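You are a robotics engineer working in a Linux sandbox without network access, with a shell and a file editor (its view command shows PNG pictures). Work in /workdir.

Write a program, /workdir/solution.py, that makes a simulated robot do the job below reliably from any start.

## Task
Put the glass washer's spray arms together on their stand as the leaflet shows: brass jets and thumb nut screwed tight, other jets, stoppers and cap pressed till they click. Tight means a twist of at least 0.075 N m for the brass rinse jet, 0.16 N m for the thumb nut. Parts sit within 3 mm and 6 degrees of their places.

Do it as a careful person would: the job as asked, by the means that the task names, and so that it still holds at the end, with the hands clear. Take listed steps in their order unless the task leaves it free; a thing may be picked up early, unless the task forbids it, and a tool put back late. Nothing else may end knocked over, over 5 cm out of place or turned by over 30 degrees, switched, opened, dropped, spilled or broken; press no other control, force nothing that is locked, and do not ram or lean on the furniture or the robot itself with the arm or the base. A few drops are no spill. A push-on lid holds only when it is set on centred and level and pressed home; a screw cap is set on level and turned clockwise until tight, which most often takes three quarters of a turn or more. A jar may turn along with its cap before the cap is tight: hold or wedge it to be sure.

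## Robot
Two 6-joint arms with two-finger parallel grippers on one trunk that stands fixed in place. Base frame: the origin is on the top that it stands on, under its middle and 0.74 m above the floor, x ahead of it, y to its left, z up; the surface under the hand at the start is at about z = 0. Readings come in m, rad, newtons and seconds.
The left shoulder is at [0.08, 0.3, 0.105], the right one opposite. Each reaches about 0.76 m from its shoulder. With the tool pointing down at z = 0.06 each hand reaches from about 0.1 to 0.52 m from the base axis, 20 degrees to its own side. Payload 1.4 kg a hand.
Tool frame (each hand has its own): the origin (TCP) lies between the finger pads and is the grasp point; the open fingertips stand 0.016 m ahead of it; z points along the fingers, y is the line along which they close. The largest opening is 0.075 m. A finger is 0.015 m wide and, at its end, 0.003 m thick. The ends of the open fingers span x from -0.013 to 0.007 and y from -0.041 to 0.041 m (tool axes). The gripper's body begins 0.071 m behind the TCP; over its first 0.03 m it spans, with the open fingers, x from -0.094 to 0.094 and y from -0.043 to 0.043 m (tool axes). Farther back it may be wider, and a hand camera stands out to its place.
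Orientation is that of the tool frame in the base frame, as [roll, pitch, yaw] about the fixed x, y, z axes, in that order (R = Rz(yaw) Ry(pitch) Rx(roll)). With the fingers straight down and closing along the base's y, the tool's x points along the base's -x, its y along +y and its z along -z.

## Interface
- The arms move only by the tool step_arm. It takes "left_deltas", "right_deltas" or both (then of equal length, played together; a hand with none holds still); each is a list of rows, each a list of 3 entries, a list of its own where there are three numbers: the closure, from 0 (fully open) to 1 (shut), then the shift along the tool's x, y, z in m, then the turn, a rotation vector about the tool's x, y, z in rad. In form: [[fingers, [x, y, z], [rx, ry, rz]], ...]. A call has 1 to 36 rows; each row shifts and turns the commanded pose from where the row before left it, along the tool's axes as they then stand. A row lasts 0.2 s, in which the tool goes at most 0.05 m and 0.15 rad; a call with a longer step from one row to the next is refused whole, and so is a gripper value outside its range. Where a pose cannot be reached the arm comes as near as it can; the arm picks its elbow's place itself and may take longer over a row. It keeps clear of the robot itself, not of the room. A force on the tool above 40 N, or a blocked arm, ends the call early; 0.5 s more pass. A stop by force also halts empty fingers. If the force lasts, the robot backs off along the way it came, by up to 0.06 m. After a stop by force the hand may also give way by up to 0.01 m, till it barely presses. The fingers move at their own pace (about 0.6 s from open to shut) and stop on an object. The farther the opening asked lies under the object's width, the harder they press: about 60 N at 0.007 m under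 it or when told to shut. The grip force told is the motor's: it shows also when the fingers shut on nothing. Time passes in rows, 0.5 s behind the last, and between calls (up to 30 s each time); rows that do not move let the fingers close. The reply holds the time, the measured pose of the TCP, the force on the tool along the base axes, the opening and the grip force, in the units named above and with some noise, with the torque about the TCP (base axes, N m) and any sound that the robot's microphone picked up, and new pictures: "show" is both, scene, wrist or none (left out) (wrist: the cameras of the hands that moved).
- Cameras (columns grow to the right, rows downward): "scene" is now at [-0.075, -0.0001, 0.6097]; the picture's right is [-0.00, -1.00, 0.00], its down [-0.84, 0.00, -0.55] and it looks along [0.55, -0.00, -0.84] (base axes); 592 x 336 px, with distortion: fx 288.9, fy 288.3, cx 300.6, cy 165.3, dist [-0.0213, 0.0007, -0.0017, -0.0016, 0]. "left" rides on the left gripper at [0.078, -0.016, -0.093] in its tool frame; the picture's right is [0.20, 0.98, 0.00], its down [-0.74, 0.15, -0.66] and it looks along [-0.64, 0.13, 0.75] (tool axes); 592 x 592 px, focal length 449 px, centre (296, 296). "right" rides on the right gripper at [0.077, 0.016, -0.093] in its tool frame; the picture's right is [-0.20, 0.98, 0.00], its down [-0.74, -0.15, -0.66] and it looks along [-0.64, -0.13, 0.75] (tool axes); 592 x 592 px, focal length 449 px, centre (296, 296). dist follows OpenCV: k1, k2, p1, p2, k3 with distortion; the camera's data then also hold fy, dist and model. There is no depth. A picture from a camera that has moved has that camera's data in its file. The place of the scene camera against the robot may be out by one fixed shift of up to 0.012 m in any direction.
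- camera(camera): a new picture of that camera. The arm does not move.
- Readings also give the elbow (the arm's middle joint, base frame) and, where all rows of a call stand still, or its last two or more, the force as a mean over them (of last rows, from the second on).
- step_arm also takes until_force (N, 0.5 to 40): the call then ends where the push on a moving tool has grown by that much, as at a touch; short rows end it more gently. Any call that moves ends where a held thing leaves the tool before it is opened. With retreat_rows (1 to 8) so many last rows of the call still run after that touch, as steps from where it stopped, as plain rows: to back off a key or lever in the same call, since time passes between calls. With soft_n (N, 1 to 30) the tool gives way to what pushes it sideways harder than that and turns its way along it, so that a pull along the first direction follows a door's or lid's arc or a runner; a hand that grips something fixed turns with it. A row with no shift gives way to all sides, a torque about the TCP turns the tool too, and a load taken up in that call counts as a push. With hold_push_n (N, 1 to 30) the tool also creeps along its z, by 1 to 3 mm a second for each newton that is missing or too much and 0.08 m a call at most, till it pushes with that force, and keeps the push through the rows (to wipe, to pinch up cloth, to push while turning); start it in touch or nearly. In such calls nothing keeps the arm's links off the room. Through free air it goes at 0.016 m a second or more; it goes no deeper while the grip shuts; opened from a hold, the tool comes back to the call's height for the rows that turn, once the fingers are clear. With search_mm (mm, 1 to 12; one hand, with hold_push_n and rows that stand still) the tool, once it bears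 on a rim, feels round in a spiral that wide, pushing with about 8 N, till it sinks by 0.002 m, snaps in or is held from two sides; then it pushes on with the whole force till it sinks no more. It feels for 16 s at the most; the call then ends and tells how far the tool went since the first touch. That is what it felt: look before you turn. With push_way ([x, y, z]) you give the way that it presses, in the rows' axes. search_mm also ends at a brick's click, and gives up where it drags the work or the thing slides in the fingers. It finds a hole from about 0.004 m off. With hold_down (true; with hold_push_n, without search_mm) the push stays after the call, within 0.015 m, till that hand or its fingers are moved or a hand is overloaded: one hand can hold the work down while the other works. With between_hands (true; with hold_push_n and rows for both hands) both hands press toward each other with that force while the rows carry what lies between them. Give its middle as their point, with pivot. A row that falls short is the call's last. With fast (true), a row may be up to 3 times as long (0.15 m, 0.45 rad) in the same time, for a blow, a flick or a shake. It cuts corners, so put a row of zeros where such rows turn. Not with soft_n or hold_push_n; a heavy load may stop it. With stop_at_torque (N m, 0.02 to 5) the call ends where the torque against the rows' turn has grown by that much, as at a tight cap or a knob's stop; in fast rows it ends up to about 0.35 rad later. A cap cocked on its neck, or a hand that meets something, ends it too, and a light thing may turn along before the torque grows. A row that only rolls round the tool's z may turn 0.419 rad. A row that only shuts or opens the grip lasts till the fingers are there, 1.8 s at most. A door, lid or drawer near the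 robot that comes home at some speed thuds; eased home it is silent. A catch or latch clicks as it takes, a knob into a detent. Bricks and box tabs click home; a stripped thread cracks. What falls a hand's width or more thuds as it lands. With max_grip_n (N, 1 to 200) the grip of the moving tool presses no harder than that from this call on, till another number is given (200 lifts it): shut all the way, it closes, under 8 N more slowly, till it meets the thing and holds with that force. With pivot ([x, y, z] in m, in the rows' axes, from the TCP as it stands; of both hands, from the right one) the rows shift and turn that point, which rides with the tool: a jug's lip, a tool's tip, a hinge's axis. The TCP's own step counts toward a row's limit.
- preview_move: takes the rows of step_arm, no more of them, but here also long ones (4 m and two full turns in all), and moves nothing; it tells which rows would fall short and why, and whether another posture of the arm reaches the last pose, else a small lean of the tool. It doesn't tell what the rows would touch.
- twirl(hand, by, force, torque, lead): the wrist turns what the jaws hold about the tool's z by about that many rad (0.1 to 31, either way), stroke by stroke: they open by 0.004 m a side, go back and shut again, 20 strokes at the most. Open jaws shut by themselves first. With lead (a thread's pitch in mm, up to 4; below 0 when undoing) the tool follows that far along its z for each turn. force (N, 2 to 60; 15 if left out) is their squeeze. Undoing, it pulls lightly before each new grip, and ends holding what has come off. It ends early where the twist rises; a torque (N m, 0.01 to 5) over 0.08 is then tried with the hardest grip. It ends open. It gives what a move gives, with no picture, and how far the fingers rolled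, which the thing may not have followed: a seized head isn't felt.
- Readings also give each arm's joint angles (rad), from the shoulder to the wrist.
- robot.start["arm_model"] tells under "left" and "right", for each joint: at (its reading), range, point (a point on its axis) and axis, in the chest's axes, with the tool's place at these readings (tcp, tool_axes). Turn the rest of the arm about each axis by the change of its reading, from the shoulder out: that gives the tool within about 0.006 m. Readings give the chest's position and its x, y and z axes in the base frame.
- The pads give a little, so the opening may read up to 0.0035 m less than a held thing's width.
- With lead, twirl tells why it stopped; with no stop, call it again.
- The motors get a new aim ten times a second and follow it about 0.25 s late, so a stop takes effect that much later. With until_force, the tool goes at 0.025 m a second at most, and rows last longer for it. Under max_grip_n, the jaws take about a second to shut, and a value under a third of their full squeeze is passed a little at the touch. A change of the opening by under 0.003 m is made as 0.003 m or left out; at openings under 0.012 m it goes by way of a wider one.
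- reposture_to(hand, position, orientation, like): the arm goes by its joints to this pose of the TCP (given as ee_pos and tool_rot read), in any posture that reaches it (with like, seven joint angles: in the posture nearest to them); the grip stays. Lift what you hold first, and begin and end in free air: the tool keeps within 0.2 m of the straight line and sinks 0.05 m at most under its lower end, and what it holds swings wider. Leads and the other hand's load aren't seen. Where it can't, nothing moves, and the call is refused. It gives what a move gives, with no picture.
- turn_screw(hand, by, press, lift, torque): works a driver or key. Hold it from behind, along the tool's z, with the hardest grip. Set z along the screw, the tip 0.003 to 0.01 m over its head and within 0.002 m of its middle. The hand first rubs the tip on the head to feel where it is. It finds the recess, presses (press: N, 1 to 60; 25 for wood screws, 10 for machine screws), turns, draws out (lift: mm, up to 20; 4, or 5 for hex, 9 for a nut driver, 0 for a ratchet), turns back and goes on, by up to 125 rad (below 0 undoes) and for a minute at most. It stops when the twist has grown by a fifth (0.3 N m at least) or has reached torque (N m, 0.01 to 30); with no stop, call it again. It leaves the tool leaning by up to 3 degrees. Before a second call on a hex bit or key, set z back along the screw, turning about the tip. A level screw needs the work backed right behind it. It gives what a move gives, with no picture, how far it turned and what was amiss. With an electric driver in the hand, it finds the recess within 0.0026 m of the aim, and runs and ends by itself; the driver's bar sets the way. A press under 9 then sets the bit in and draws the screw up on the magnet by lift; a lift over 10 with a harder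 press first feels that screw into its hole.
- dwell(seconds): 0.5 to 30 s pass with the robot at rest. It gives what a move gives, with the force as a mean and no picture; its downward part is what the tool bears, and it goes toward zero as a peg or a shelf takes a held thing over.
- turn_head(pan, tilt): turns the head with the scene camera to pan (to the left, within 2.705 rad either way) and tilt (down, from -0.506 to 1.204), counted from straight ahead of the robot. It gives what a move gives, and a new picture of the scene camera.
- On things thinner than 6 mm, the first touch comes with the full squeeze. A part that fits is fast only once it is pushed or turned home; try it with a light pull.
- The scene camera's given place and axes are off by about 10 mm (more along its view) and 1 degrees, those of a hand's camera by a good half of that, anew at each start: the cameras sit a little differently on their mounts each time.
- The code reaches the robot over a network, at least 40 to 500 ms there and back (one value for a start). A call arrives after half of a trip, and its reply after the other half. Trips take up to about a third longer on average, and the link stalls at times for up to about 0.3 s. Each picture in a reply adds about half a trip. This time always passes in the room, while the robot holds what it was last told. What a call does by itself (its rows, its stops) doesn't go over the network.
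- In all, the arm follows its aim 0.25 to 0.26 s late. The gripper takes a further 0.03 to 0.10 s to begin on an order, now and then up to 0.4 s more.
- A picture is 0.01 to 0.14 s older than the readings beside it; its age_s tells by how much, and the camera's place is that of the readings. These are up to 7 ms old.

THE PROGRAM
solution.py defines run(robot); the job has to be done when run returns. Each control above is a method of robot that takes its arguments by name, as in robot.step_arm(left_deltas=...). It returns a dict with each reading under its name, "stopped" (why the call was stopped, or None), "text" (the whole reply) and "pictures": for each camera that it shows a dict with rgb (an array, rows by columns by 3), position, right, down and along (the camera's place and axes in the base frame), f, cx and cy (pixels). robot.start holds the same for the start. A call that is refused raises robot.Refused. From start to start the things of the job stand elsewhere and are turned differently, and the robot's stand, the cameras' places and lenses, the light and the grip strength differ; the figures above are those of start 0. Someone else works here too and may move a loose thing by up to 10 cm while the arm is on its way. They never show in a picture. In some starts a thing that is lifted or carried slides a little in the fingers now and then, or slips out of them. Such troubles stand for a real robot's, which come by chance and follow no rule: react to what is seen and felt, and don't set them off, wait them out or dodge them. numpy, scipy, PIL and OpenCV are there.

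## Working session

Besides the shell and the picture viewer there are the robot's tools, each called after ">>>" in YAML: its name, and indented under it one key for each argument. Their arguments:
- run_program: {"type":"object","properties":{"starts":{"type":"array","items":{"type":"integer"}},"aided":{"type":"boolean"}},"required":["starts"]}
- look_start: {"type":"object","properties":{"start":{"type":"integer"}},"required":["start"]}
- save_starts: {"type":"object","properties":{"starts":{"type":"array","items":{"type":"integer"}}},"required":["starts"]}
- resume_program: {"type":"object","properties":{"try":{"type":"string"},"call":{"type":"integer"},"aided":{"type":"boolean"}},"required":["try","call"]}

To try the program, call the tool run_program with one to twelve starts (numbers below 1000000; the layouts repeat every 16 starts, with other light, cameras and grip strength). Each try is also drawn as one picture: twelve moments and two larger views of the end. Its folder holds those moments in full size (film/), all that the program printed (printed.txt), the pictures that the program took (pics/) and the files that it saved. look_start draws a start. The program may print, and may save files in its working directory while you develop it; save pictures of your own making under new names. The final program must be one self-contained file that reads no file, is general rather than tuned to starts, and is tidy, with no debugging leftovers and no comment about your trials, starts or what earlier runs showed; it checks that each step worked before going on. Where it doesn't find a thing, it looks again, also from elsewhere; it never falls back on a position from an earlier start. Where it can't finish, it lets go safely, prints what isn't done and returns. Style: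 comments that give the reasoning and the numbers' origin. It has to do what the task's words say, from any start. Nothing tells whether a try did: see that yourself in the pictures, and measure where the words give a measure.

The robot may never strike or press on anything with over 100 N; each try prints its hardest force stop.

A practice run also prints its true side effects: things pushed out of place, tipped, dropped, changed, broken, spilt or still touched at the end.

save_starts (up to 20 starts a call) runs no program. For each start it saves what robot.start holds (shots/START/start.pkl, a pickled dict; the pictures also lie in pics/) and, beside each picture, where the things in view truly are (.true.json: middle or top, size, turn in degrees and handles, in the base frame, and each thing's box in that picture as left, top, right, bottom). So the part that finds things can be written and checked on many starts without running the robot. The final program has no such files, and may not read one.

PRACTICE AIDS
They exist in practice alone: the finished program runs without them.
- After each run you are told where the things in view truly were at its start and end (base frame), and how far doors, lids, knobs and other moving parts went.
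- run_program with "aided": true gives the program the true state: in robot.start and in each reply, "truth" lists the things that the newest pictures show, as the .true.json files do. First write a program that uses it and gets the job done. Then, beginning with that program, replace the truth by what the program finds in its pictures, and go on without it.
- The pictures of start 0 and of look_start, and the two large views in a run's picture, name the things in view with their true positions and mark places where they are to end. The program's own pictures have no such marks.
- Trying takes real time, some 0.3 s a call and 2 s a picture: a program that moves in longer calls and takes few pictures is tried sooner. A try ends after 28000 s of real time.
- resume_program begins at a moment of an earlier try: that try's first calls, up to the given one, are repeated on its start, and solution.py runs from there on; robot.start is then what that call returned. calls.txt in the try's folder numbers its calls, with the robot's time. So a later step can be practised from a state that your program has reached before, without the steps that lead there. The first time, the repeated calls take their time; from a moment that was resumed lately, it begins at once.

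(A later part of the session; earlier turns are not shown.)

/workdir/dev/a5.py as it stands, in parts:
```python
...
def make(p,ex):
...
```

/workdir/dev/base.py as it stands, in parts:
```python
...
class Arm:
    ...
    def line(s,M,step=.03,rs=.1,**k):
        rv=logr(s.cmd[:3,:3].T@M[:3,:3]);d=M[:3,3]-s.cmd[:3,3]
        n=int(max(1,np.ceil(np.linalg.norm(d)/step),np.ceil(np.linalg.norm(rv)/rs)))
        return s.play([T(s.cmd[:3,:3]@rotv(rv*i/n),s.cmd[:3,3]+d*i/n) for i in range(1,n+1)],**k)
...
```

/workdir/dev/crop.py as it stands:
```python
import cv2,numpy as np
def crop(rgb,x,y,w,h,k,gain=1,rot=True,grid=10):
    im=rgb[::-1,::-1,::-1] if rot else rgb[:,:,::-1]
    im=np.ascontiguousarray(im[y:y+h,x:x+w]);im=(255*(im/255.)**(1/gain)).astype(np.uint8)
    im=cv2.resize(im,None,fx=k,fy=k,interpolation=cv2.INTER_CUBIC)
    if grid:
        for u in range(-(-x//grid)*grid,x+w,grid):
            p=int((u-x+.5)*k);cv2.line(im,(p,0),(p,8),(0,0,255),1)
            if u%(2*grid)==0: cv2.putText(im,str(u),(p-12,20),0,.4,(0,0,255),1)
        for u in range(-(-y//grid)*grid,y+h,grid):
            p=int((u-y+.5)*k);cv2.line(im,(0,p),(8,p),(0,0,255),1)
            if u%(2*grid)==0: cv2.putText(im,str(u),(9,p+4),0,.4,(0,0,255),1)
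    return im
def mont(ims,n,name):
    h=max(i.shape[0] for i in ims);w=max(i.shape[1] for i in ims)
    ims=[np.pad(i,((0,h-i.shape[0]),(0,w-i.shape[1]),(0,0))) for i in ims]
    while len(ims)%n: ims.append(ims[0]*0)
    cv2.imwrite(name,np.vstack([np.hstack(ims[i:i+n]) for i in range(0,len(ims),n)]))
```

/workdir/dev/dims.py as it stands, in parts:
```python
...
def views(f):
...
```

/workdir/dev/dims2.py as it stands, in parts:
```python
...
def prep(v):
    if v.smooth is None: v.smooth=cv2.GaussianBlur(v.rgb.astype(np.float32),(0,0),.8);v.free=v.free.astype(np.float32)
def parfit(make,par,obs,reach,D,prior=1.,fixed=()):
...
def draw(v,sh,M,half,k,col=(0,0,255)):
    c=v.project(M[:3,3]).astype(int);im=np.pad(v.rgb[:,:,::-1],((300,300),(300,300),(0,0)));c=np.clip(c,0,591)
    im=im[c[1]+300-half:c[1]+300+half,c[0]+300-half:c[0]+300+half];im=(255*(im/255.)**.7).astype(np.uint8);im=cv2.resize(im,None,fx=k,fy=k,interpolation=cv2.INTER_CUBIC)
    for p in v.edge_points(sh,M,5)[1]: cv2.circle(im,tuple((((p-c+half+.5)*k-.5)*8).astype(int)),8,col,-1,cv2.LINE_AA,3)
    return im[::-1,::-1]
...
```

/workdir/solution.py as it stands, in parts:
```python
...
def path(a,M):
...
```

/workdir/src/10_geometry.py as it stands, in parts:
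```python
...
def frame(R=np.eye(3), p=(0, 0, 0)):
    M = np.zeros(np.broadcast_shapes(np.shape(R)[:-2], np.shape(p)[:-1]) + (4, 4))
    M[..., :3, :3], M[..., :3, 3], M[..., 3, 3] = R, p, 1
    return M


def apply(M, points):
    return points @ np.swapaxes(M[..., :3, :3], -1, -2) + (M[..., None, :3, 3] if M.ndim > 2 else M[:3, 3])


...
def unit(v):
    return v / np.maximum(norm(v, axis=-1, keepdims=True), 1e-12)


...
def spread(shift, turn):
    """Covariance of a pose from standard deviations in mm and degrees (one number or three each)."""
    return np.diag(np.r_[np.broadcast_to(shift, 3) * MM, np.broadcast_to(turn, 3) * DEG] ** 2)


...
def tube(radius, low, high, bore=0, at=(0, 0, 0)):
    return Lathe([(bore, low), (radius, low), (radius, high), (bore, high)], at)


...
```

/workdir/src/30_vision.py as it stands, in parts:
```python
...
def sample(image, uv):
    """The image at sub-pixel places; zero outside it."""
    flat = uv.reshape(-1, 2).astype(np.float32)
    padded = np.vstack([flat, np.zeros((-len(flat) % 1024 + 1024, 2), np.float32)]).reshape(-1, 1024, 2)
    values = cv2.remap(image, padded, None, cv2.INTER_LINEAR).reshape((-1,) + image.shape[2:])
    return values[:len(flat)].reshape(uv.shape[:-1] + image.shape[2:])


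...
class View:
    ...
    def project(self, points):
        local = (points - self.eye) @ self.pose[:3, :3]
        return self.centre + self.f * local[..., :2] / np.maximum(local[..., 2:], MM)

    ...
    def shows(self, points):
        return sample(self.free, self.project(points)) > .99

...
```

```bash
cd /workdir && cat dev/vis.py | sed -n '/^def fingers/,$p'; cat dev/dims.py dev/dims2.py
```

```text
def fingers(w,h):
    o=[]
    for sg in (1,-1):
        f=lambda V:Wire([(x,sg*(y+w*500),z) for x,y,z in V])
        o.append(f([(7,0,16),(7,2.8,16),(7,7.58,-11.16),(7,23.28,-49)]))
        if w*500-sg*(16 if h=='right' else -16)>8: o.append(f([(7,0,16),(-3.96,0,16),(-16.57,.11,2.42),(-51.83,2.49,-36)]))
    return o
def mount(s,h):
    from base import pose
    v=View(s['pictures'][h]);N=inv(v.pose)@pose(s,h)
    best=max((v.fit(fingers(s[h+'_width'],h),T(None,(dx,dy,0))@N,.005,.005) for dx in (-.006,0,.006) for dy in (-.006,0,.006)),key=lambda r:r[2])
    return inv(best[0])
def hview(r,h,X):
    from base import pose
    v=View(r['pictures'][h]);fmask(v,X,r[h+'_width']);v.nom=v.pose;v.tool=pose(r,h);v.pose=v.tool@X;v.r=r;return v
def score(v,shapes,M,blur=0):
    P,C,uv,n=v.points(shapes,M,6)
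    return (v.seek(uv,n,2)[1]).sum() if len(P) else 0
import pickle,sys,glob,time;sys.path.insert(0,'dev')
from models import *
import vis
from base import pose
np.set_printoptions(suppress=True,linewidth=200,precision=2)
TR=pickle.load(open('tmp/truth.pkl','rb'))
SH={n:m(PAR[m]) for n,m in MAKE.items()}
def tpose(t):
    n=t['name'];c=np.array(t['centre'],float);y=t['yaw']*DEG
    if n in('rinse arm','arm board','jet board'): y+=np.pi/2
    R=rot([0,0,y])
    if t['tilt']==180: R=R@rot([np.pi,0,0])
    elif t['tilt']>0: return None
    h={'wash jet':17,'drive jet':17,'bearing ring':9,'wash arm':27,'rinse arm':25}.get(n,t['size'][2]*1000)
    c[2]=0 if 'board' in n or 'stand' in n else t['foot_top_z'][0]+h/2000+(.0003 if n=='wash arm' else 0)
    return frame(R,c)
def views(f):
    s,L=pickle.load(open(f,'rb'));st=int(f.split('start')[1].split('/')[0]);X={h:vis.mount(s,h) for h in('left','right')}
    for i,l in enumerate(L):
        r=l[2]
        for h,p in (r.get('pictures') or {}).items():
            if h=='scene' or h+'_ee_pos' not in r: continue
            v=View(p);v.pose=pose(r,h)@X[h];m=vis.View(p);vis.fmask(m,X[h],r[h+'_width']);v.free=m.free;v.tag=(st,i,h)
            v.things=[(k[1],tpose(t),t) for k,t in TR.items() if k[0]==st and k[1] in MAKE and tpose(t) is not None]
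            v.things=[x for x in v.things if x[0] in('arm board','jet board','spray arm stand','wash arm') or v.shows(x[1][None,:3,3])[0]]
            yield v
class Grp:
    def __init__(s,sh,M): s.sh,s.M=sh,M
    def edges(s,eye,step):
        p,d=outline(s.sh,apply(inv(s.M),eye),step);return apply(s.M,p),d@s.M[:3,:3].T
    def hides(s,p,r): return np.zeros(len(p),bool)
def calib(v,err):
    O=frame(p=v.ground(v.centre+[0,-60],0));W=[Grp(SH[n],inv(O)@M) for n,M,t in v.things]
    nom=v.pose;v.pose=nudge(nom,err);L=lever(O[:3,3]-v.eye);D=L@spread(10,2.5)@L.T
    f=v.find(W,O,D);f=v.fit(W,f.pose,D,O,reaches=(3,2,2))
    v.pose=O@inv(f.pose)@v.pose;v.score=f.score;v.sd=np.sqrt(np.diag(inv(f.info+inv(D))))*1000
    return offset(v.pose,nom)
if __name__=='__main__':
    out=[]
    for f in sorted(glob.glob('runs/010_*/log.pkl'))+['runs/006_start0/log.pkl']:
        err={'left':np.zeros(6),'right':np.zeros(6)};sc=[]
        for v in views(f):
            if v.tag[2]!='left': continue
            e=calib(v,err[v.tag[2]]);sc.append(int(v.score*100))
            if v.score>.42:
                err[v.tag[2]]=e
                if v.sd[:3].max()<.9 and v.tag[2]=='left': v.fields={};v.smooth=None;v.free=v.free.astype(np.uint8);out.append(v)
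        print(f,sc)
    print(len(out));pickle.dump(out,open('tmp/viewsL.pkl','wb'))
from dims import *
from scipy.spatial import cKDTree
from crop import mont
V=pickle.load(open('tmp/viewsL.pkl','rb'))
def prep(v):
    if v.smooth is None: v.smooth=cv2.GaussianBlur(v.rgb.astype(np.float32),(0,0),.8);v.free=v.free.astype(np.float32)
def parfit(make,par,obs,reach,D,prior=1.,fixed=()):
    names=[k for k in par if k not in fixed];Hs=np.eye(len(names))/prior**2;bs=np.zeros(len(names));sc=[]
    sh=make(par);alt={k:make({**par,k:par[k]+.05}) for k in names}
    for o in obs:
        v,M0,M=o;prep(v);f=v.fit(sh,M,D,M0,reaches=(reach+1,reach));o[2]=M=f.pose;sc.append(f.score)
        P,uv,n=v.edge_points(sh,M,3)
        if len(P)<10: continue
        d,w=v.seek(uv,n,reach);w=w/(1+(d/(reach/2))**2)**2;J=v.rates(P,n,M);K=[]
        ft=lambda P,uv,n:np.c_[uv,5*(n[:,0]**2-n[:,1]**2),10*n[:,0]*n[:,1],P*500]
        for k in names:
            P2,u2,n2=v.edge_points(alt[k],M,1.5);dd,j=cKDTree(ft(P2,u2,n2)).query(ft(P,uv,n))
            nn=unit(n2[j]*np.sign((n2[j]*n).sum(1))[:,None]+n);g=((u2[j]-uv)*nn).sum(1)/.05;w=w*((dd<3)&(np.abs(g)<2.5*v.scale(P)/1000));K.append(g)
        K=np.array(K).T;Wj=J*w[:,None];A=Wj.T@K;Hi=inv(J.T@Wj+inv(D))
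        Hs+=K.T@(K*w[:,None])-A.T@Hi@A;bs+=K.T@(w*d)-A.T@Hi@(Wj.T@d-inv(D)@offset(M,M0))
    x=np.linalg.solve(Hs,bs);return {**par,**{k:par[k]+dx for k,dx in zip(names,x)}},np.mean(sc),np.abs(x).max()
def draw(v,sh,M,half,k,col=(0,0,255)):
    c=v.project(M[:3,3]).astype(int);im=np.pad(v.rgb[:,:,::-1],((300,300),(300,300),(0,0)));c=np.clip(c,0,591)
    im=im[c[1]+300-half:c[1]+300+half,c[0]+300-half:c[0]+300+half];im=(255*(im/255.)**.7).astype(np.uint8);im=cv2.resize(im,None,fx=k,fy=k,interpolation=cv2.INTER_CUBIC)
    for p in v.edge_points(sh,M,5)[1]: cv2.circle(im,tuple((((p-c+half+.5)*k-.5)*8).astype(int)),8,col,-1,cv2.LINE_AA,3)
    return im[::-1,::-1]
if __name__=='__main__':
    ims=[]
    for make in [globals()[a] for a in sys.argv[1:]]:
        big=make in(wash,rinse,board)
        obs=[[v,M,M] for v in V for n,M,t in v.things if MAKE[n] is make and (big or v.scale(M[:3,3])>2200)]
        if big:
            for o in obs: prep(o[0])
            sh=make(PAR[make]);obs.sort(key=lambda o:-len(o[0].edge_points(sh,o[1],6)[0])*o[0].scale(o[1][:3,3])**.5);obs=obs[:16]
        else: obs.sort(key=lambda o:-o[0].scale(o[1][:3,3]));obs=obs[:24]
        par=PAR[make];D=spread((.7,.7,.4),(.3,.3,.5 if big else 1))
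        for reach in (3,3,2,2): par,sc,st=parfit(make,par,obs,reach,D)
        print(make.__name__,len(obs),round(sc,2),round(st,2),'dict('+','.join(f'{k}={v:.2f}' for k,v in par.items())+')')
        if big: ims+=[draw(v,make(par),M,225,2) for v,_,M in obs[1:3]]
        else: ims+=[draw(v,make(par),M,64 if make not in(ring,nut,sleeve) else 80,300/128 if make not in(ring,nut,sleeve) else 300/160,(0,255,0)) for v,_,M in obs[:12:2]]
    mont(ims,2 if big else 6,'tmp/m1.png')
```

View /workdir/start0/pics/000_scene.png

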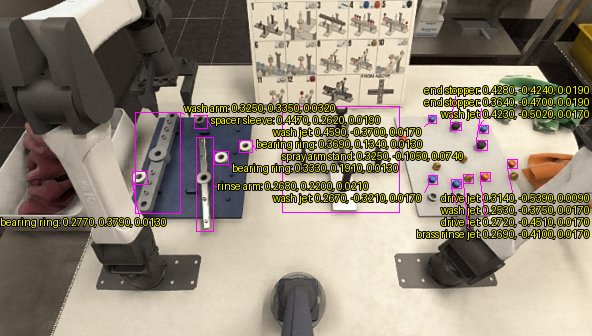

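```bash
cd /workdir && cat dev/vis.py | sed -n '/^def fmask/,/^def fingers/p'; python3 -c "
import pickle,numpy as np
T=pickle.load(open('tmp/truth.pkl','rb'))
for st in range(16):
    print('--',st,end=' ')
    for k,t in T.items():
        if k[0]==st: print(k[1].split()[-1][:4]+k[1][0],'(%d,%d,%d'%tuple(np.array(k[2])*1000)+(' t%d'%t['tilt'] if t.get('tilt',0)>2 else '')+(' y%d'%t['yaw'] if 'arm' in k[1] else '')+')',end=' ',sep='')
    print()
" | cut -c1-900 | head -20; ls runs/010_start3 runs/010_start3/pics | head -30
```

```text
def fmask(v,X,w):
    m=np.ones(v.rgb.shape[:2],np.uint8)
    for sg in (1,-1):
        for V in FINGER:
            V=np.array(V)/1000;V[:,1]=sg*(V[:,1]+w/2)
            cv2.fillConvexPoly(m,cv2.convexHull(v.px(app(inv(X),V)).astype(np.int32)),0)
    V=np.array([(x,y,z) for x in (12,-94) for y in (-60,60) for z in (-60,-100)])/1000
    cv2.fillConvexPoly(m,cv2.convexHull(v.px(app(inv(X),V)).astype(np.int32)),0)
    v.free*=cv2.erode(m,np.ones((7,7),np.uint8))
def fingers(w,h):
-- 0 slees(447,262,19) armw(325,335,32 y0) armr(268,220,21 y103) jetd(314,-539,9) jetd(272,-451,17) jetb(273,-523,17) napko(263,-662,18) boara(325,255,13 y-90) boarj(325,-400,10) tubl(290,535,43) toweg(506,-696,22) jetb(269,-410,17) stans(325,-105,74 y-90) jetw(423,-502,17) jetw(459,-370,17) jetw(253,-375,17) jetw(267,-321,17) stope(364,-470,19) jetb(303,-341,17) jetb(324,-414,17) nutt(170,-374,13 t25) stope(428,-424,19) caps(387,-274,16) 
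-- 1 slees(434,199,19) armw(325,335,32 y0) armr(325,245,31 y-90) jetw(309,-525,17) jetw(361,-464,17) caps(174,-541,8) napko(263,-662,18) boara(325,255,13 y-90) tubl(290,535,43) boarj(325,-400,10) toweg(506,-696,22) leafl(600,-38,133) jetb(281,-447,17) stans(325,-105,74 y-90) jetd(443,-408,17) jetw(426,-323,17) jetd(250,-390,17) stope(185,-308,19) stope(468,-337,19) jetb(329,-348,17) jetb(344,-397,17) nutt(410,-523,15) jetb(510,-493,9 t90) jetw(243,-310,17) 
-- 2 ringb(342,301,13) armw(336,341,32 y-3) armr(331,251,31 y-93) jetd(408,-341,17) jetd(365,-430,17) jetb(364,-377,17) jetb(322,-403,17) jetb(461,-329,17) boara(332,261,13 y-93) boarj(325,-400,10) tubl(290,535,43) leafl(607,-48,133) nutt(295,-536,13 t24) napko(263,-662,18) toweg(506,-696,22) caps(197,-526,16) stans(328,-103,74 y-91) jetw(461,-512,17) jetw(355,-482,17) jetw(289,-318,17) jetw(328,-318,17) stope(167,-363,11) stope(197,-299,19) jetb(278,-381,17) t-shr(312,543,48) ringb(357,125,11 t26) ringb(260,85,5) slees(456,149,19) 
-- 3 ringb(357,368,13) slees(450,187,19) armw(325,335,32 y0) armr(278,209,23 y-53) jetd(264,-525,17) jetw(434,-526,17) napko(263,-662,18) boara(325,255,13 y-90) boarj(325,-400,10) tubl(290,535,43) toweg(506,-696,22) leafl(605,-75,133) jetb(325,-495,17) stans(325,-105,74 y-90) jetw(526,-465,9 t90) jetw(369,-394,17) jetw(291,-390,17) jetd(250,-308,17) stope(155,-325,11 t90) stope(220,-370,21) jetb(292,-310,17) jetb(330,-313,17) jetb(292,-346,17) caps(451,-405,16) jetw(532,-467,9 t90) jetw(585,-490,9 t88) ringb(303,186,13) t-shr(312,543,48) ringb(370,89,5) 
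-- 4 slees(433,145,19) armw(317,339,32 y-1) armr(315,249,31 y-91) jetw(318,-569,9 t180) caps(254,-500,16) napko(263,-662,18) boara(315,259,13 y-91) tubl(290,535,43) boarj(327,-403,10) toweg(506,-696,22) leafl(603,-30,133) stope(211,-471,19) jetb(298,-462,17) stans(325,-105,74 y-90) ringb(445,79,5) jetw(502,-481,9 t180) jetw(343,-316,17) jetw(330,-363,17) jetd(331,-404,17) stope(182,-410,19) jetb(280,-404,17) jetb(290,-347,17) jetb(513,-298,9 t90) jetd(496,-381,9 t90) nutt(175,-291,13 t23) t-shr(312,543,48) ringb(277,82,5) ringb(169,237,13) 
-- 5 slees(339,372,19) armw(370,279,22 y176) armr(261,164,24 t11 y-72) jetb(338,-469,17) jetb(344,-511,17) napko(263,-662,18) boara(325,255,13 y-90) tubl(290,535,43) boarj(325,-400,10) toweg(506,-696,22) jetw(130,-478,9 t90) jetd(269,-435,17) stans(325,-105,74 y-90) jetw(399,-508,17) jetw(365,-310,17) jetw(340,-434,17) stope(311,-278,19) jetb(299,-331,17) jetb(247,-351,17) nutt(479,-324,14 t26) caps(440,-394,16) stope(461,-469,19) jetd(257,-279,17) leafl(598,-58,133) ringb(290,201,13) t-shr(312,543,48) ringb(294,82,5) ringb(194,293,13) 
-- 6 ringb(432,304,13) armw(312,340,32 y2) armr(315,250,31 y-88) jetw(352,-475,17) jetw(330,-564,9 t180) nutt(234,-527,15) napko(263,-662,18) boara(315,260,13 y-88) tubl(290,535,43) boarj(325,-400,10) toweg(506,-696,22) leafl(590,-67,133) jetb(254,-457,17) stans(250,-108,74 y-89) jetw(366,-354,17) jetw(252,-357,17) jetd(337,-403,17) stope(128,-340,11 t180) stope(194,-287,19) jetb(331,-325,17) jetb(250,-318,17) jetb(232,-398,17) caps(176,-423,16) jetd(436,-544,9 t90) 
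-- 7 slees(375,166,19) armw(325,335,32 y0) armr(325,245,31 y-90) jetd(400,-450,17) stope(238,-538,11) napko(263,-662,18) boara(325,255,13 y-90) tubl(290,535,43) boarj(325,-400,10) toweg(506,-696,22) leafl(610,-67,133) jetw(245,-453,17) jetb(285,-454,17) stans(284,-91,74 y6) jetw(409,-322,17) jetw(485,-343,9) jetw(320,-401,17) jetb(292,-310,17) jetb(331,-325,17) jetb(375,-390,17) nutt(430,-516,15) caps(203,-414,16) jetd(355,-443,17) stope(237,-280,19) 
-- 8 slees(406,344,16 t28) armw(325,285,32 y0) armr(325,195,31 y-90) stope(128,-568,11 t180) stope(196,-498,19) jetb(281,-484,17) nutt(486,-570,12 t18) napko(263,-712,18) boara(325,205,13 y-90) tubl(290,485,43) boarj(325,-450,10) toweg(506,-746,22) leafl(604,-92,133) jetw(201,-455,17) jetw(273,-440,17) stans(340,-123,74 y90) jetd(389,-352,17) jetw(415,-534,17) jetw(333,-360,17) jetd(270,-402,17) jetb(349,-414,17) jetb(255,-361,17) jetb(470,-379,17) caps(185,-373,16) t-shr(312,493,48) ringb(315,112,13) ringb(303,162,13) ringb(216,222,13) 
-- 9 ringb(369,218,13) armw(326,338,32 y1) jetw(490,-310,9 t90) jetw(360,-355,17) nutt(394,-290,15) caps(388,-406,16) boara(327,258,13 y-89) boarj(325,-400,10) tubl(290,535,43) leafl(599,-53,133) napko(263,-662,18) toweg(506,-696,22) jetw(163,-485,9) jetb(289,-460,17) jetb(317,-509,17) stans(325,-105,74 y-90) jetd(183,-277,17) jetw(314,-376,17) jetd(327,-322,17) stope(179,-315,19) stope(376,-493,19) jetb(279,-331,17) jetb(337,-412,17) ringb(277,271,13) ringb(353,164,13) t-shr(312,543,48) slees(450,104,13 t90) armr(259,202,21 y54) 
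-- 10 slees(401,165,19) armw(325,335,32 y0) jetd(464,-441,17) jetw(464,-302,17) jetw(339,-303,17) jetw(360,-338,17) jetd(350,-424,17) jetb(397,-338,17) boara(325,255,13 y-90) boarj(325,-400,10) tubl(290,535,43) leafl(603,-46,133) napko(263,-662,18) toweg(506,-696,22) jetw(318,-523,17) nutt(170,-463,13 t24) caps(258,-479,16) stans(325,-105,74 y-90) stope(249,-279,19) stope(382,-520,19) jetb(310,-357,17) jetb(330,-468,17) jetb(302,-396,17) 
-- 11 slees(434,188,19) armw(325,335,32 y0) jetw(421,-480,17) jetw(392,-305,17) jetw(328,-302,17) jetw(365,-370,17) jetd(324,-377,17) stope(468,-413,19) boara(325,255,13 y-90) boarj(325,-400,10) leafl(591,-93,133) tubl(290,535,43) toweg(506,-696,22) jetb(186,-554,9 t90) napko(263,-662,18) jetb(286,-462,17) stans(302,-106,74 y-87) jetd(226,-415,17) stope(178,-326,19) jetb(244,-371,17) jetb(302,-338,17) nutt(377,-500,15) caps(177,-428,16) 
-- 12 
-- 13 
-- 14 stans(325,-105,74 y-90) ringb(378,380,13) armw(325,335,32 y0) armr(325,245,31 y-90) jetd(433,-358,17) jetw(461,-419,17) jetw(365,-310,17) jetw(344,-378,17) jetd(332,-330,17) boara(325,255,13 y-90) boarj(325,-400,10) leafl(601,-102,133) tubl(290,535,43) caps(335,-511,16) napko(263,-662,18) toweg(506,-696,22) stope(125,-484,11 t180) jetb(412,-545,9 t90) nutt(236,-481,15) jetw(230,-332,17) stope(183,-388,19) jetb(257,-375,17) jetb(295,-353,17) jetb(309,-421,17) ringb(298,214,13) t-shr(312,543,48) ringb(347,80,5) slees(421,111,11) 
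-- 15 stans(325,-105,74 y-90) slees(334,393,16 t29) armw(325,335,32 y0) armr(325,245,31 y-90) jetd(381,-375,17) jetw(435,-365,17) jetw(365,-310,17) jetw(343,-372,17) jetd(334,-413,17) jetb(440,-403,17) caps(397,-313,16) boara(325,255,13 y-90) boarj(325,-400,10) tubl(290,535,43) leafl(604,-31,133) toweg(506,-696,22) napko(263,-662,18) jetw(188,-497,17) jetb(285,-446,17) nutt(324,-512,15) stope(226,-427,19) stope(167,-295,11) jetb(320,-308,17) jetb(278,-328,17) ringb(285,297,13) t-shr(312,543,48) ringb(312,95,5) ringb(350,160,13) t-shr(313,543,48) 
runs/010_start3:
calls.txt
film
film.png
log.pkl
pics
printed.txt
solution.py

runs/010_start3/pics:
000_left.json
000_left.png
000_right.json
000_right.png
000_scene.json
000_scene.png
001_scene.json
001_scene.png
003_right.json
003_right.png
005_right.json
005_right.png
007_right.json
007_right.png
010_right.json
010_right.png
012_right.json
012_right.png
015_right.json
015_right.png
```

```bash
cd /workdir && python3 -c "
import sys;sys.path.insert(0,'dev')
import pickle,cv2,numpy as np
from crop import mont
ims=[pickle.load(open(f'shots/{i}/start.pkl','rb'))['pictures']['scene']['rgb'][40:300,:,::-1] for i in (1,3,4,5,6,7,8,9,12,14,15,11)]
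mont(ims,3,'tmp/m1.png')
s=pickle.load(open('shots/3/start.pkl','rb'));print({k:(v if k not in('pictures','text') else '') for k,v in s.items()})
"
```

```text
{'stopped': None, 'text': '', 'time': 0.0, 'left_ee_pos': [0.3977, 0.2946, 0.1128], 'left_tool_rot': [-3.131, -0.012, -3.134], 'left_wrist_force': [0.0, -0.6, 0.0], 'left_torque': [0.02, 0.03, 0.02], 'left_width': 0.0749, 'left_grip_force': 0.2, 'left_joint angles': [0.009, 0.44, 0.0, 1.335, 1.377, 1.56, 0.016], 'left_elbow': [0.193, 0.299, 0.344], 'right_ee_pos': [0.1862, -0.6283, 0.1181], 'right_tool_rot': [3.142, -0.013, 3.126], 'right_wrist_force': [0.5, -0.1, -0.6], 'right_torque': [-0.03, -0.02, 0.01], 'right_width': 0.0749, 'right_grip_force': 0.1, 'right_joint angles': [-1.089, 0.387, 0.0, 1.391, 1.37, 1.581, -1.073], 'right_elbow': [0.116, -0.406, 0.349], 'chest position': [-0.0, 0.0, 0.1049], 'chest axes': [[1.0, 0.0, 0.0], [0.0, 1.0, 0.0], [0.0, 0.0, 1.0]], 'head pan, tilt': [-0.269, 1.1], 'pictures': '', 'arm_model': {'left': {'at': [0.00838, 0.44035, 0.0, 1.33535, 1.37759, 1.55945, 0.01536], 'range': [[-2.58309, 3.01942], [-1.53589, 2.05949], [0.0, 0.0], [0.03491, 3.05433], [-1.53589, 1.53589], [0.03491, 3.10669], [-2.05949, 2.05949]], 'point': [[0.06, 0.3, -0.0409], [0.08, 0.2998, 0.0], [0.08, 0.2998, 0.0], [0.1925, 0.2989, 0.2388], [0.4446, 0.2967, 0.2477], [0.4832, 0.2964, 0.1732], [0.4433, 0.2964, 0.1384]], 'axis': [[0.0, 0.0, -1.0], [0.0084, 1.0, 0.0], [0.0, 0.0, 0.0], [0.0084, 1.0, 0.0], [0.0084, 1.0, 0.0], [0.9999, -0.0084, -0.0119], [0.012, 0.0112, 0.9999]], 'slides': [False, False, False, False, False, False, False], 'tcp': [0.3978, 0.2946, 0.008], 'tool_axes': [[-0.9999, -0.007, 0.0121], [-0.0071, 0.9999, -0.0111], [-0.012, -0.0112, -0.9999]]}, 'right': {'at': [-1.08874, 0.38781, 0.0, 1.3905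, 1.36991, 1.58179, -1.07373], 'range': [[-2.58309, 3.01942], [-1.53589, 2.05949], [0.0, 0.0], [0.03491, 3.05433], [-1.53589, 1.53589], [0.03491, 3.10669], [-2.05949, 2.05949]], 'point': [[0.06, -0.3, -0.0409], [0.0693, -0.3177, 0.0], [0.0693, -0.3177, 0.0], [0.1156, -0.4062, 0.2444], [0.2325, -0.6295, 0.2527], [0.2505, -0.6641, 0.1784], [0.2318, -0.6291, 0.1434]], 'axis': [[0.0, 0.0, 1.0], [0.886, 0.4636, 0.0], [0.0, 0.0, 0.0], [0.886, 0.4636, 0.0], [0.886, 0.4636, 0.0], [-0.4636, 0.886, 0.0066], [-0.0127, 0.0008, -0.9999]], 'slides': [False, False, False, False, False, False, False], 'tcp': [0.1861, -0.6283, 0.013], 'tool_axes': [[-0.9998, 0.0149, 0.0128], [0.0149, 0.9999, 0.0006], [-0.0127, 0.0008, -0.9999]]}}}
```

View /workdir/tmp/m1.png

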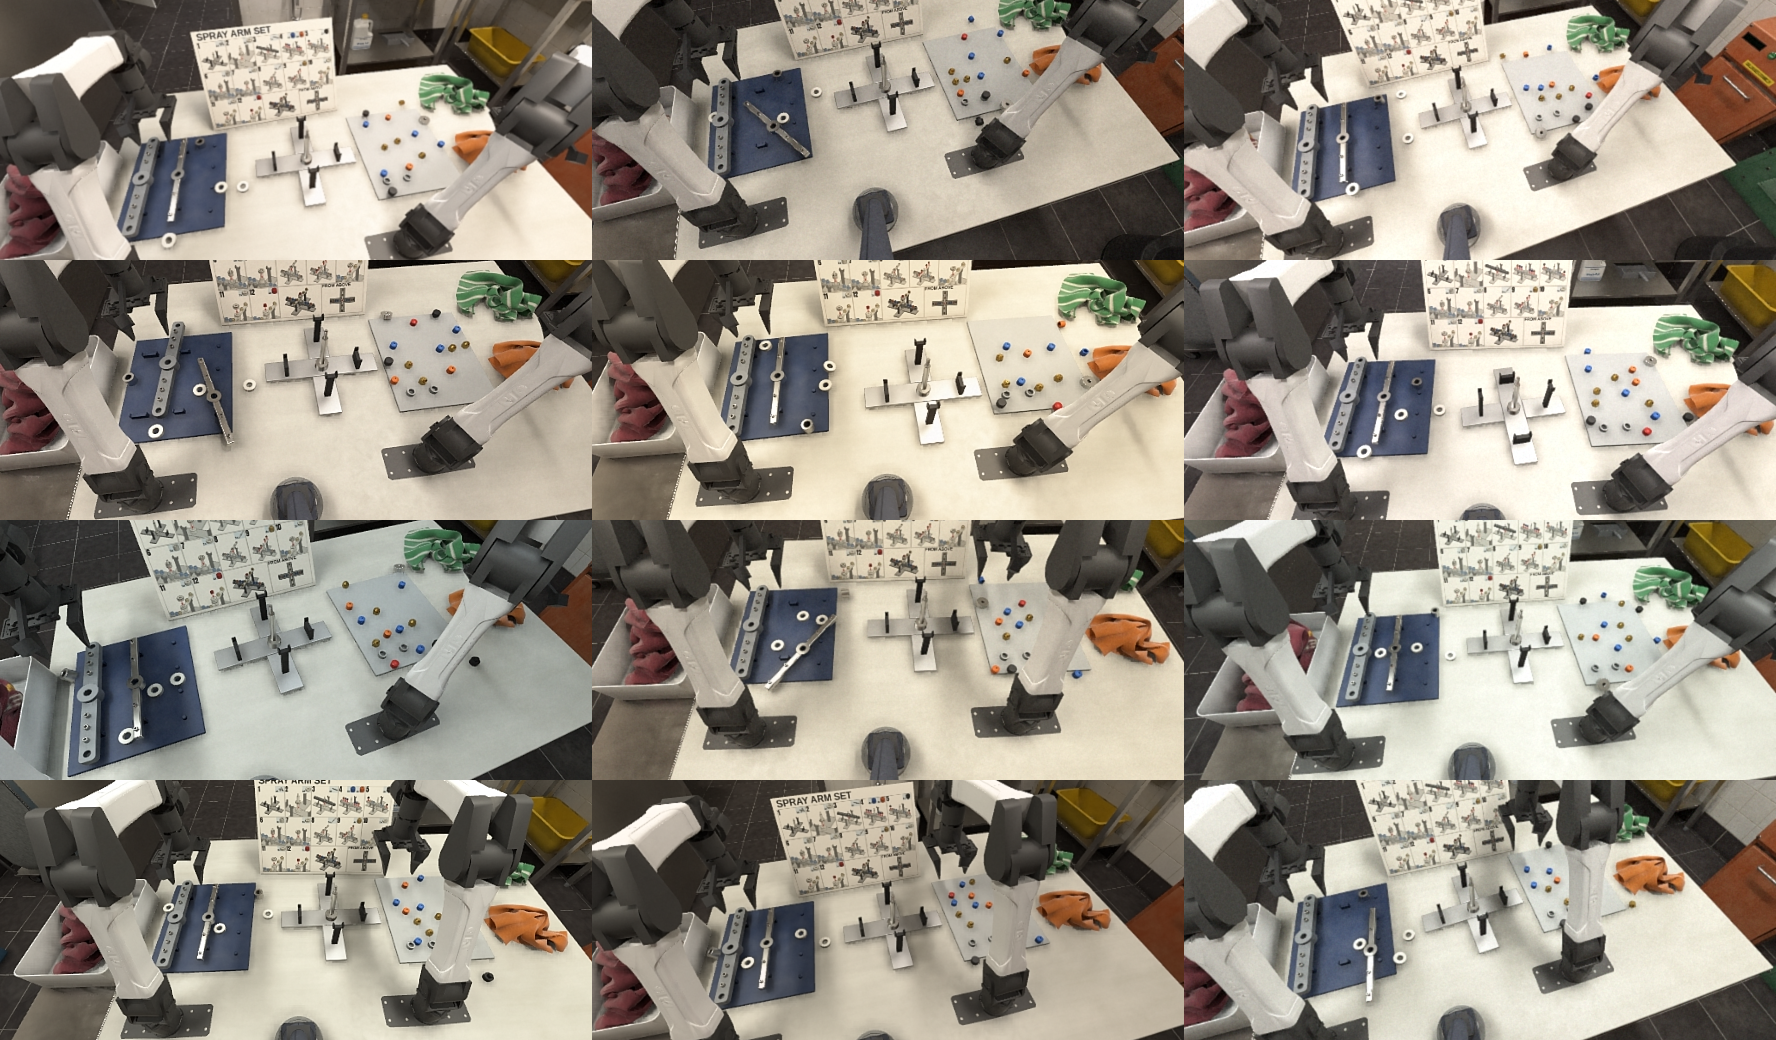

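```bash
cd /workdir && cat > dev/b1.py <<'E'
from dims import *
from crop import mont
ims=[]
for f,name in(('tmp/viewsL.pkl','arm board'),('tmp/views.pkl','jet board')):
    V=pickle.load(open(f,'rb'))
    for st in (5,3,9):
        vs=[v for v in V if v.tag[0]==st and (v.tag[2]=='left')==(name=='arm board')]
        if not vs: continue
        B=[M for n,M,t in vs[0].things if n==name][0];print(st,name,len(vs),B[:2].ravel())
        k=1.8;y,x=np.meshgrid(np.arange(170,-170,-1/k),np.arange(170,-170,-1/k));P=np.dstack([x,y,x*0+8])/1000
        if B[0,0]<0: B=B@frame(rot([0,0,np.pi]))
        P=apply(B,P);best=np.zeros(x.shape);im=np.zeros(x.shape+(3,))
        for v in vs:
            v.free=v.free.astype(np.float32)
            w=v.shows(P)*unit(v.eye-P)[...,2]**3;m=w>best;im[m]=sample(v.rgb,v.project(P))[m];best[m]=w[m]
        im=np.ascontiguousarray((255*(im/255)**.6).astype(np.uint8)[:,:,::-1])
        for a in range(-160,161,20):
            p=int((170-a)*k);cv2.line(im,(p,0),(p,8),(0,0,255));cv2.line(im,(0,p),(8,p),(0,0,255))
            if a%40==0: cv2.putText(im,str(a),(p-12,20),0,.4,(0,0,255));cv2.putText(im,str(a),(9,p+4),0,.4,(0,0,255))
        ims.append(im)
mont(ims,3,'tmp/m1.png')
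E
python3 dev/b1.py; python3 -c "
import pickle
T=pickle.load(open('tmp/truth.pkl','rb'))
for k,t in T.items():
    if k[0]==3 and k[1] in('leaflet','laundry tub','jet board','arm board','orange napkin'): print(t)"
```

```text
5 arm board 8 [1.   0.   0.   0.33 0.   1.   0.   0.26]
3 arm board 8 [1.   0.   0.   0.33 0.   1.   0.   0.26]
9 arm board 7 [ 1.   -0.02  0.    0.33  0.02  1.    0.    0.26]
5 jet board 6 [ 1.    0.    0.    0.33  0.    1.    0.   -0.4 ]
3 jet board 5 [ 1.    0.    0.    0.33  0.    1.    0.   -0.4 ]
9 jet board 6 [ 1.    0.    0.    0.33  0.    1.    0.   -0.4 ]
{'name': 'orange napkin', 'centre': [0.263, -0.662, 0.018], 'corners': [[0.213, -0.585, 0.001], [0.182, -0.73, 0.005], [0.241, -0.777, 0.013], [0.339, -0.598, 0.009]], 'top_z': 0.059, 'own_corners': [[0.248, -0.771, 0.001], [0.201, -0.676, 0.001], [0.213, -0.585, 0.001], [0.299, -0.652, 0.0]], 'lies_open': 0.22}
{'name': 'arm board', 'centre': [0.325, 0.255, 0.013], 'size': [0.26, 0.3, 0.025], 'yaw': -90.0, 'tilt': 0, 'foot_top_z': [0.0, 0.025]}
{'name': 'jet board', 'centre': [0.325, -0.4, 0.01], 'size': [0.26, 0.3, 0.019], 'yaw': -90.0, 'tilt': 0, 'foot_top_z': [0.0, 0.019]}
{'name': 'laundry tub', 'centre': [0.29, 0.535, 0.043], 'size': [0.29, 0.22, 0.085], 'yaw': 180.0, 'tilt': 0, 'foot_top_z': [0.0, 0.085]}
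{'name': 'leaflet', 'centre': [0.605, -0.075, 0.133], 'size': [0.42, 0.193, 0.265], 'yaw': -90.0, 'tilt': 0, 'foot_top_z': [0.0, 0.265]}
```

View /workdir/tmp/m1.png

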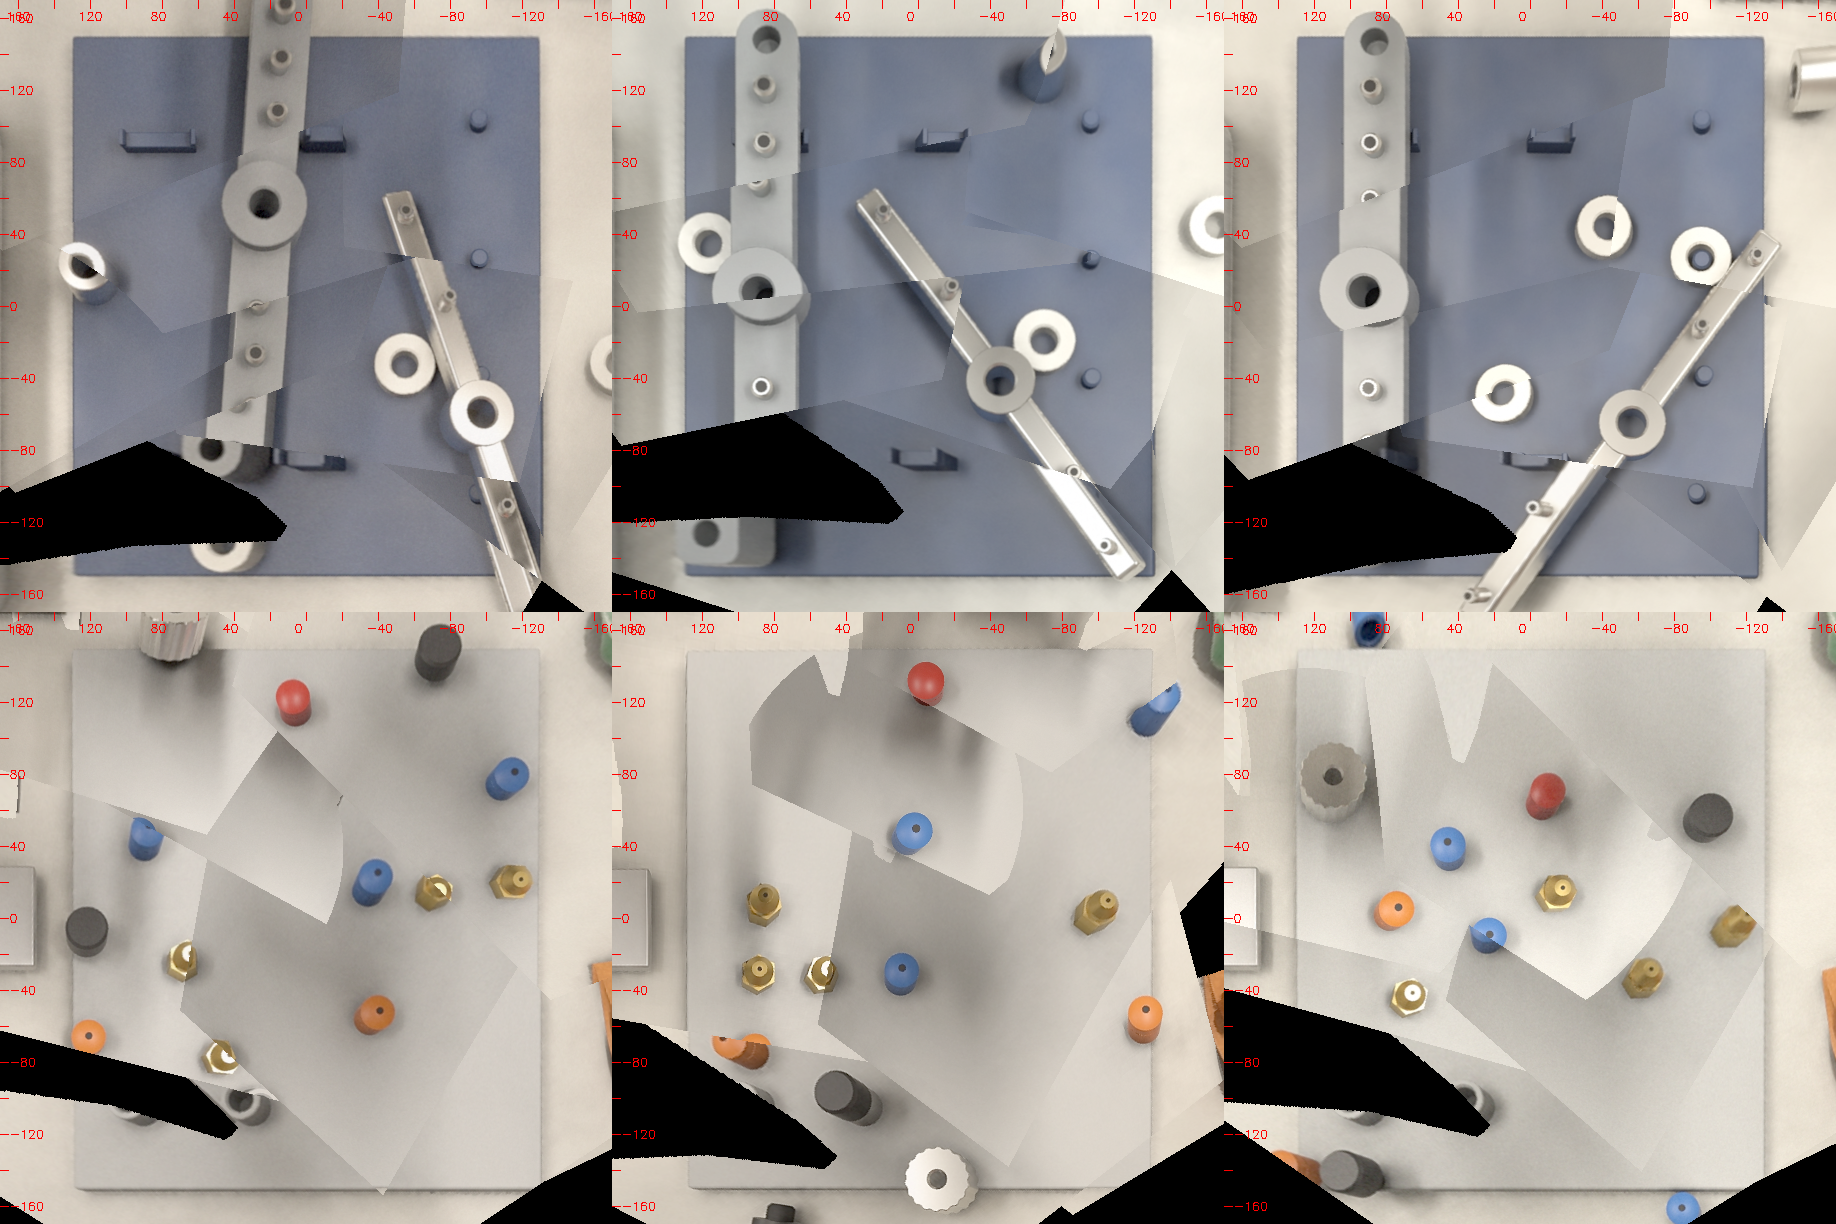

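```bash
cd /workdir && cat > dev/b2.py <<'E'
from dims2 import *
import dims2
def armb(p):
    g=G(p);o=[box((-g.x,g.x),(-g.y,g.y),(0,8),True)]
    o+=[tube(g.pr,8,g.ph,at=(x,g.py,0)) for x in(g.p1,g.p2,g.p3,g.p4)]
    for s in(1,-1):
        for y,w in((g.y1,g.w1),(g.y2,g.w2)):
            o.append(box((s*g.cx-g.ct,s*g.cx+g.ct),(y-w,y+w),(8,g.cs),True))
            o+=[box((s*g.cx-g.ct,s*g.cx+g.ct),(y+e*w,y+e*(w-g.e)),(g.cs,25),True) for e in(1,-1)]
    return o
def jetb(p):
    g=G(p);return [box((-g.x,g.x),(-g.y,g.y),(0,8),True)]+[tube(g.r,8,g.h,g.b,at=(g.sx,y,0)) for y in(g.y1,g.y2)]
ims=[]
for f,name,make,par in(('tmp/viewsL.pkl','arm board',armb,dict(x=150,y=130,pr=5,ph=13,py=-95,p1=102,p2=25,p3=-40,p4=-105,y1=80,w1=19.5,y2=-10,w2=12.5,cx=88,ct=4,cs=20,e=3)),('tmp/views.pkl','jet board',jetb,dict(x=150,y=130,r=11,h=19,b=7,sx=-105,y1=30,y2=90))):
    V=pickle.load(open(f,'rb'));obs=[]
    for v in V:
        for n,M,t in v.things:
            if n==name and (v.tag[2]=='left')==(name=='arm board') and (name!='arm board' or v.tag[0] in(3,5,9)):
                if M[0,0]<0: M=M@frame(rot([0,0,np.pi]))
                prep(v)
                if name=='arm board' or v.shows(apply(M,np.array([[-.105,.06,.01]])))[0]: obs.append([v,M,M])
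    for reach in(4,3,3,2,2): par,sc,st=parfit(make,par,obs[:24],reach,spread((.7,.7,.3),(.2,.2,.4)),prior=2)
    print(len(obs),sc,st,{k:round(v,1) for k,v in par.items()})
    ims+=[draw(v,make(par),M@frame(p=(0,0,0)),296,1,(0,255,0)) for v,_,M in obs[1:4]]
mont(ims,3,'tmp/m1.png')
E
python3 dev/b2.py 2>&1 | sed 's/np.float64//g'; python3 -c "
import sys;sys.path.insert(0,'dev')
import pickle,cv2,numpy as np
from crop import mont,crop
ims=[]
for i,x,y in ((7,0,110),(8,0,110),(1,160,30),(14,210,0)):
    ims.append(crop(pickle.load(open(f'shots/{i}/start.pkl','rb'))['pictures']['scene']['rgb'],x,y,200,170,4,rot=False))
mont(ims,2,'tmp/m2.png')"
```

```text
23 0.7128049222530051 0.05958960778697425 {'x': (150.1), 'y': (129.9), 'pr': (4.9), 'ph': (13.4), 'py': (-95.3), 'p1': (100.9), 'p2': (25.1), 'p3': (-40.1), 'p4': (-105.3), 'y1': (80.5), 'w1': (19.2), 'y2': (-9.9), 'w2': (12.4), 'cx': (88.5), 'ct': (3.4), 'cs': (19.7), 'e': (2.6)}
7 0.6414691167528178 0.014327306364345156 {'x': (149.6), 'y': (129.2), 'r': (10.3), 'h': (18.0), 'b': (6.7), 'sx': (-104.8), 'y1': (30.2), 'y2': (90.4)}
```

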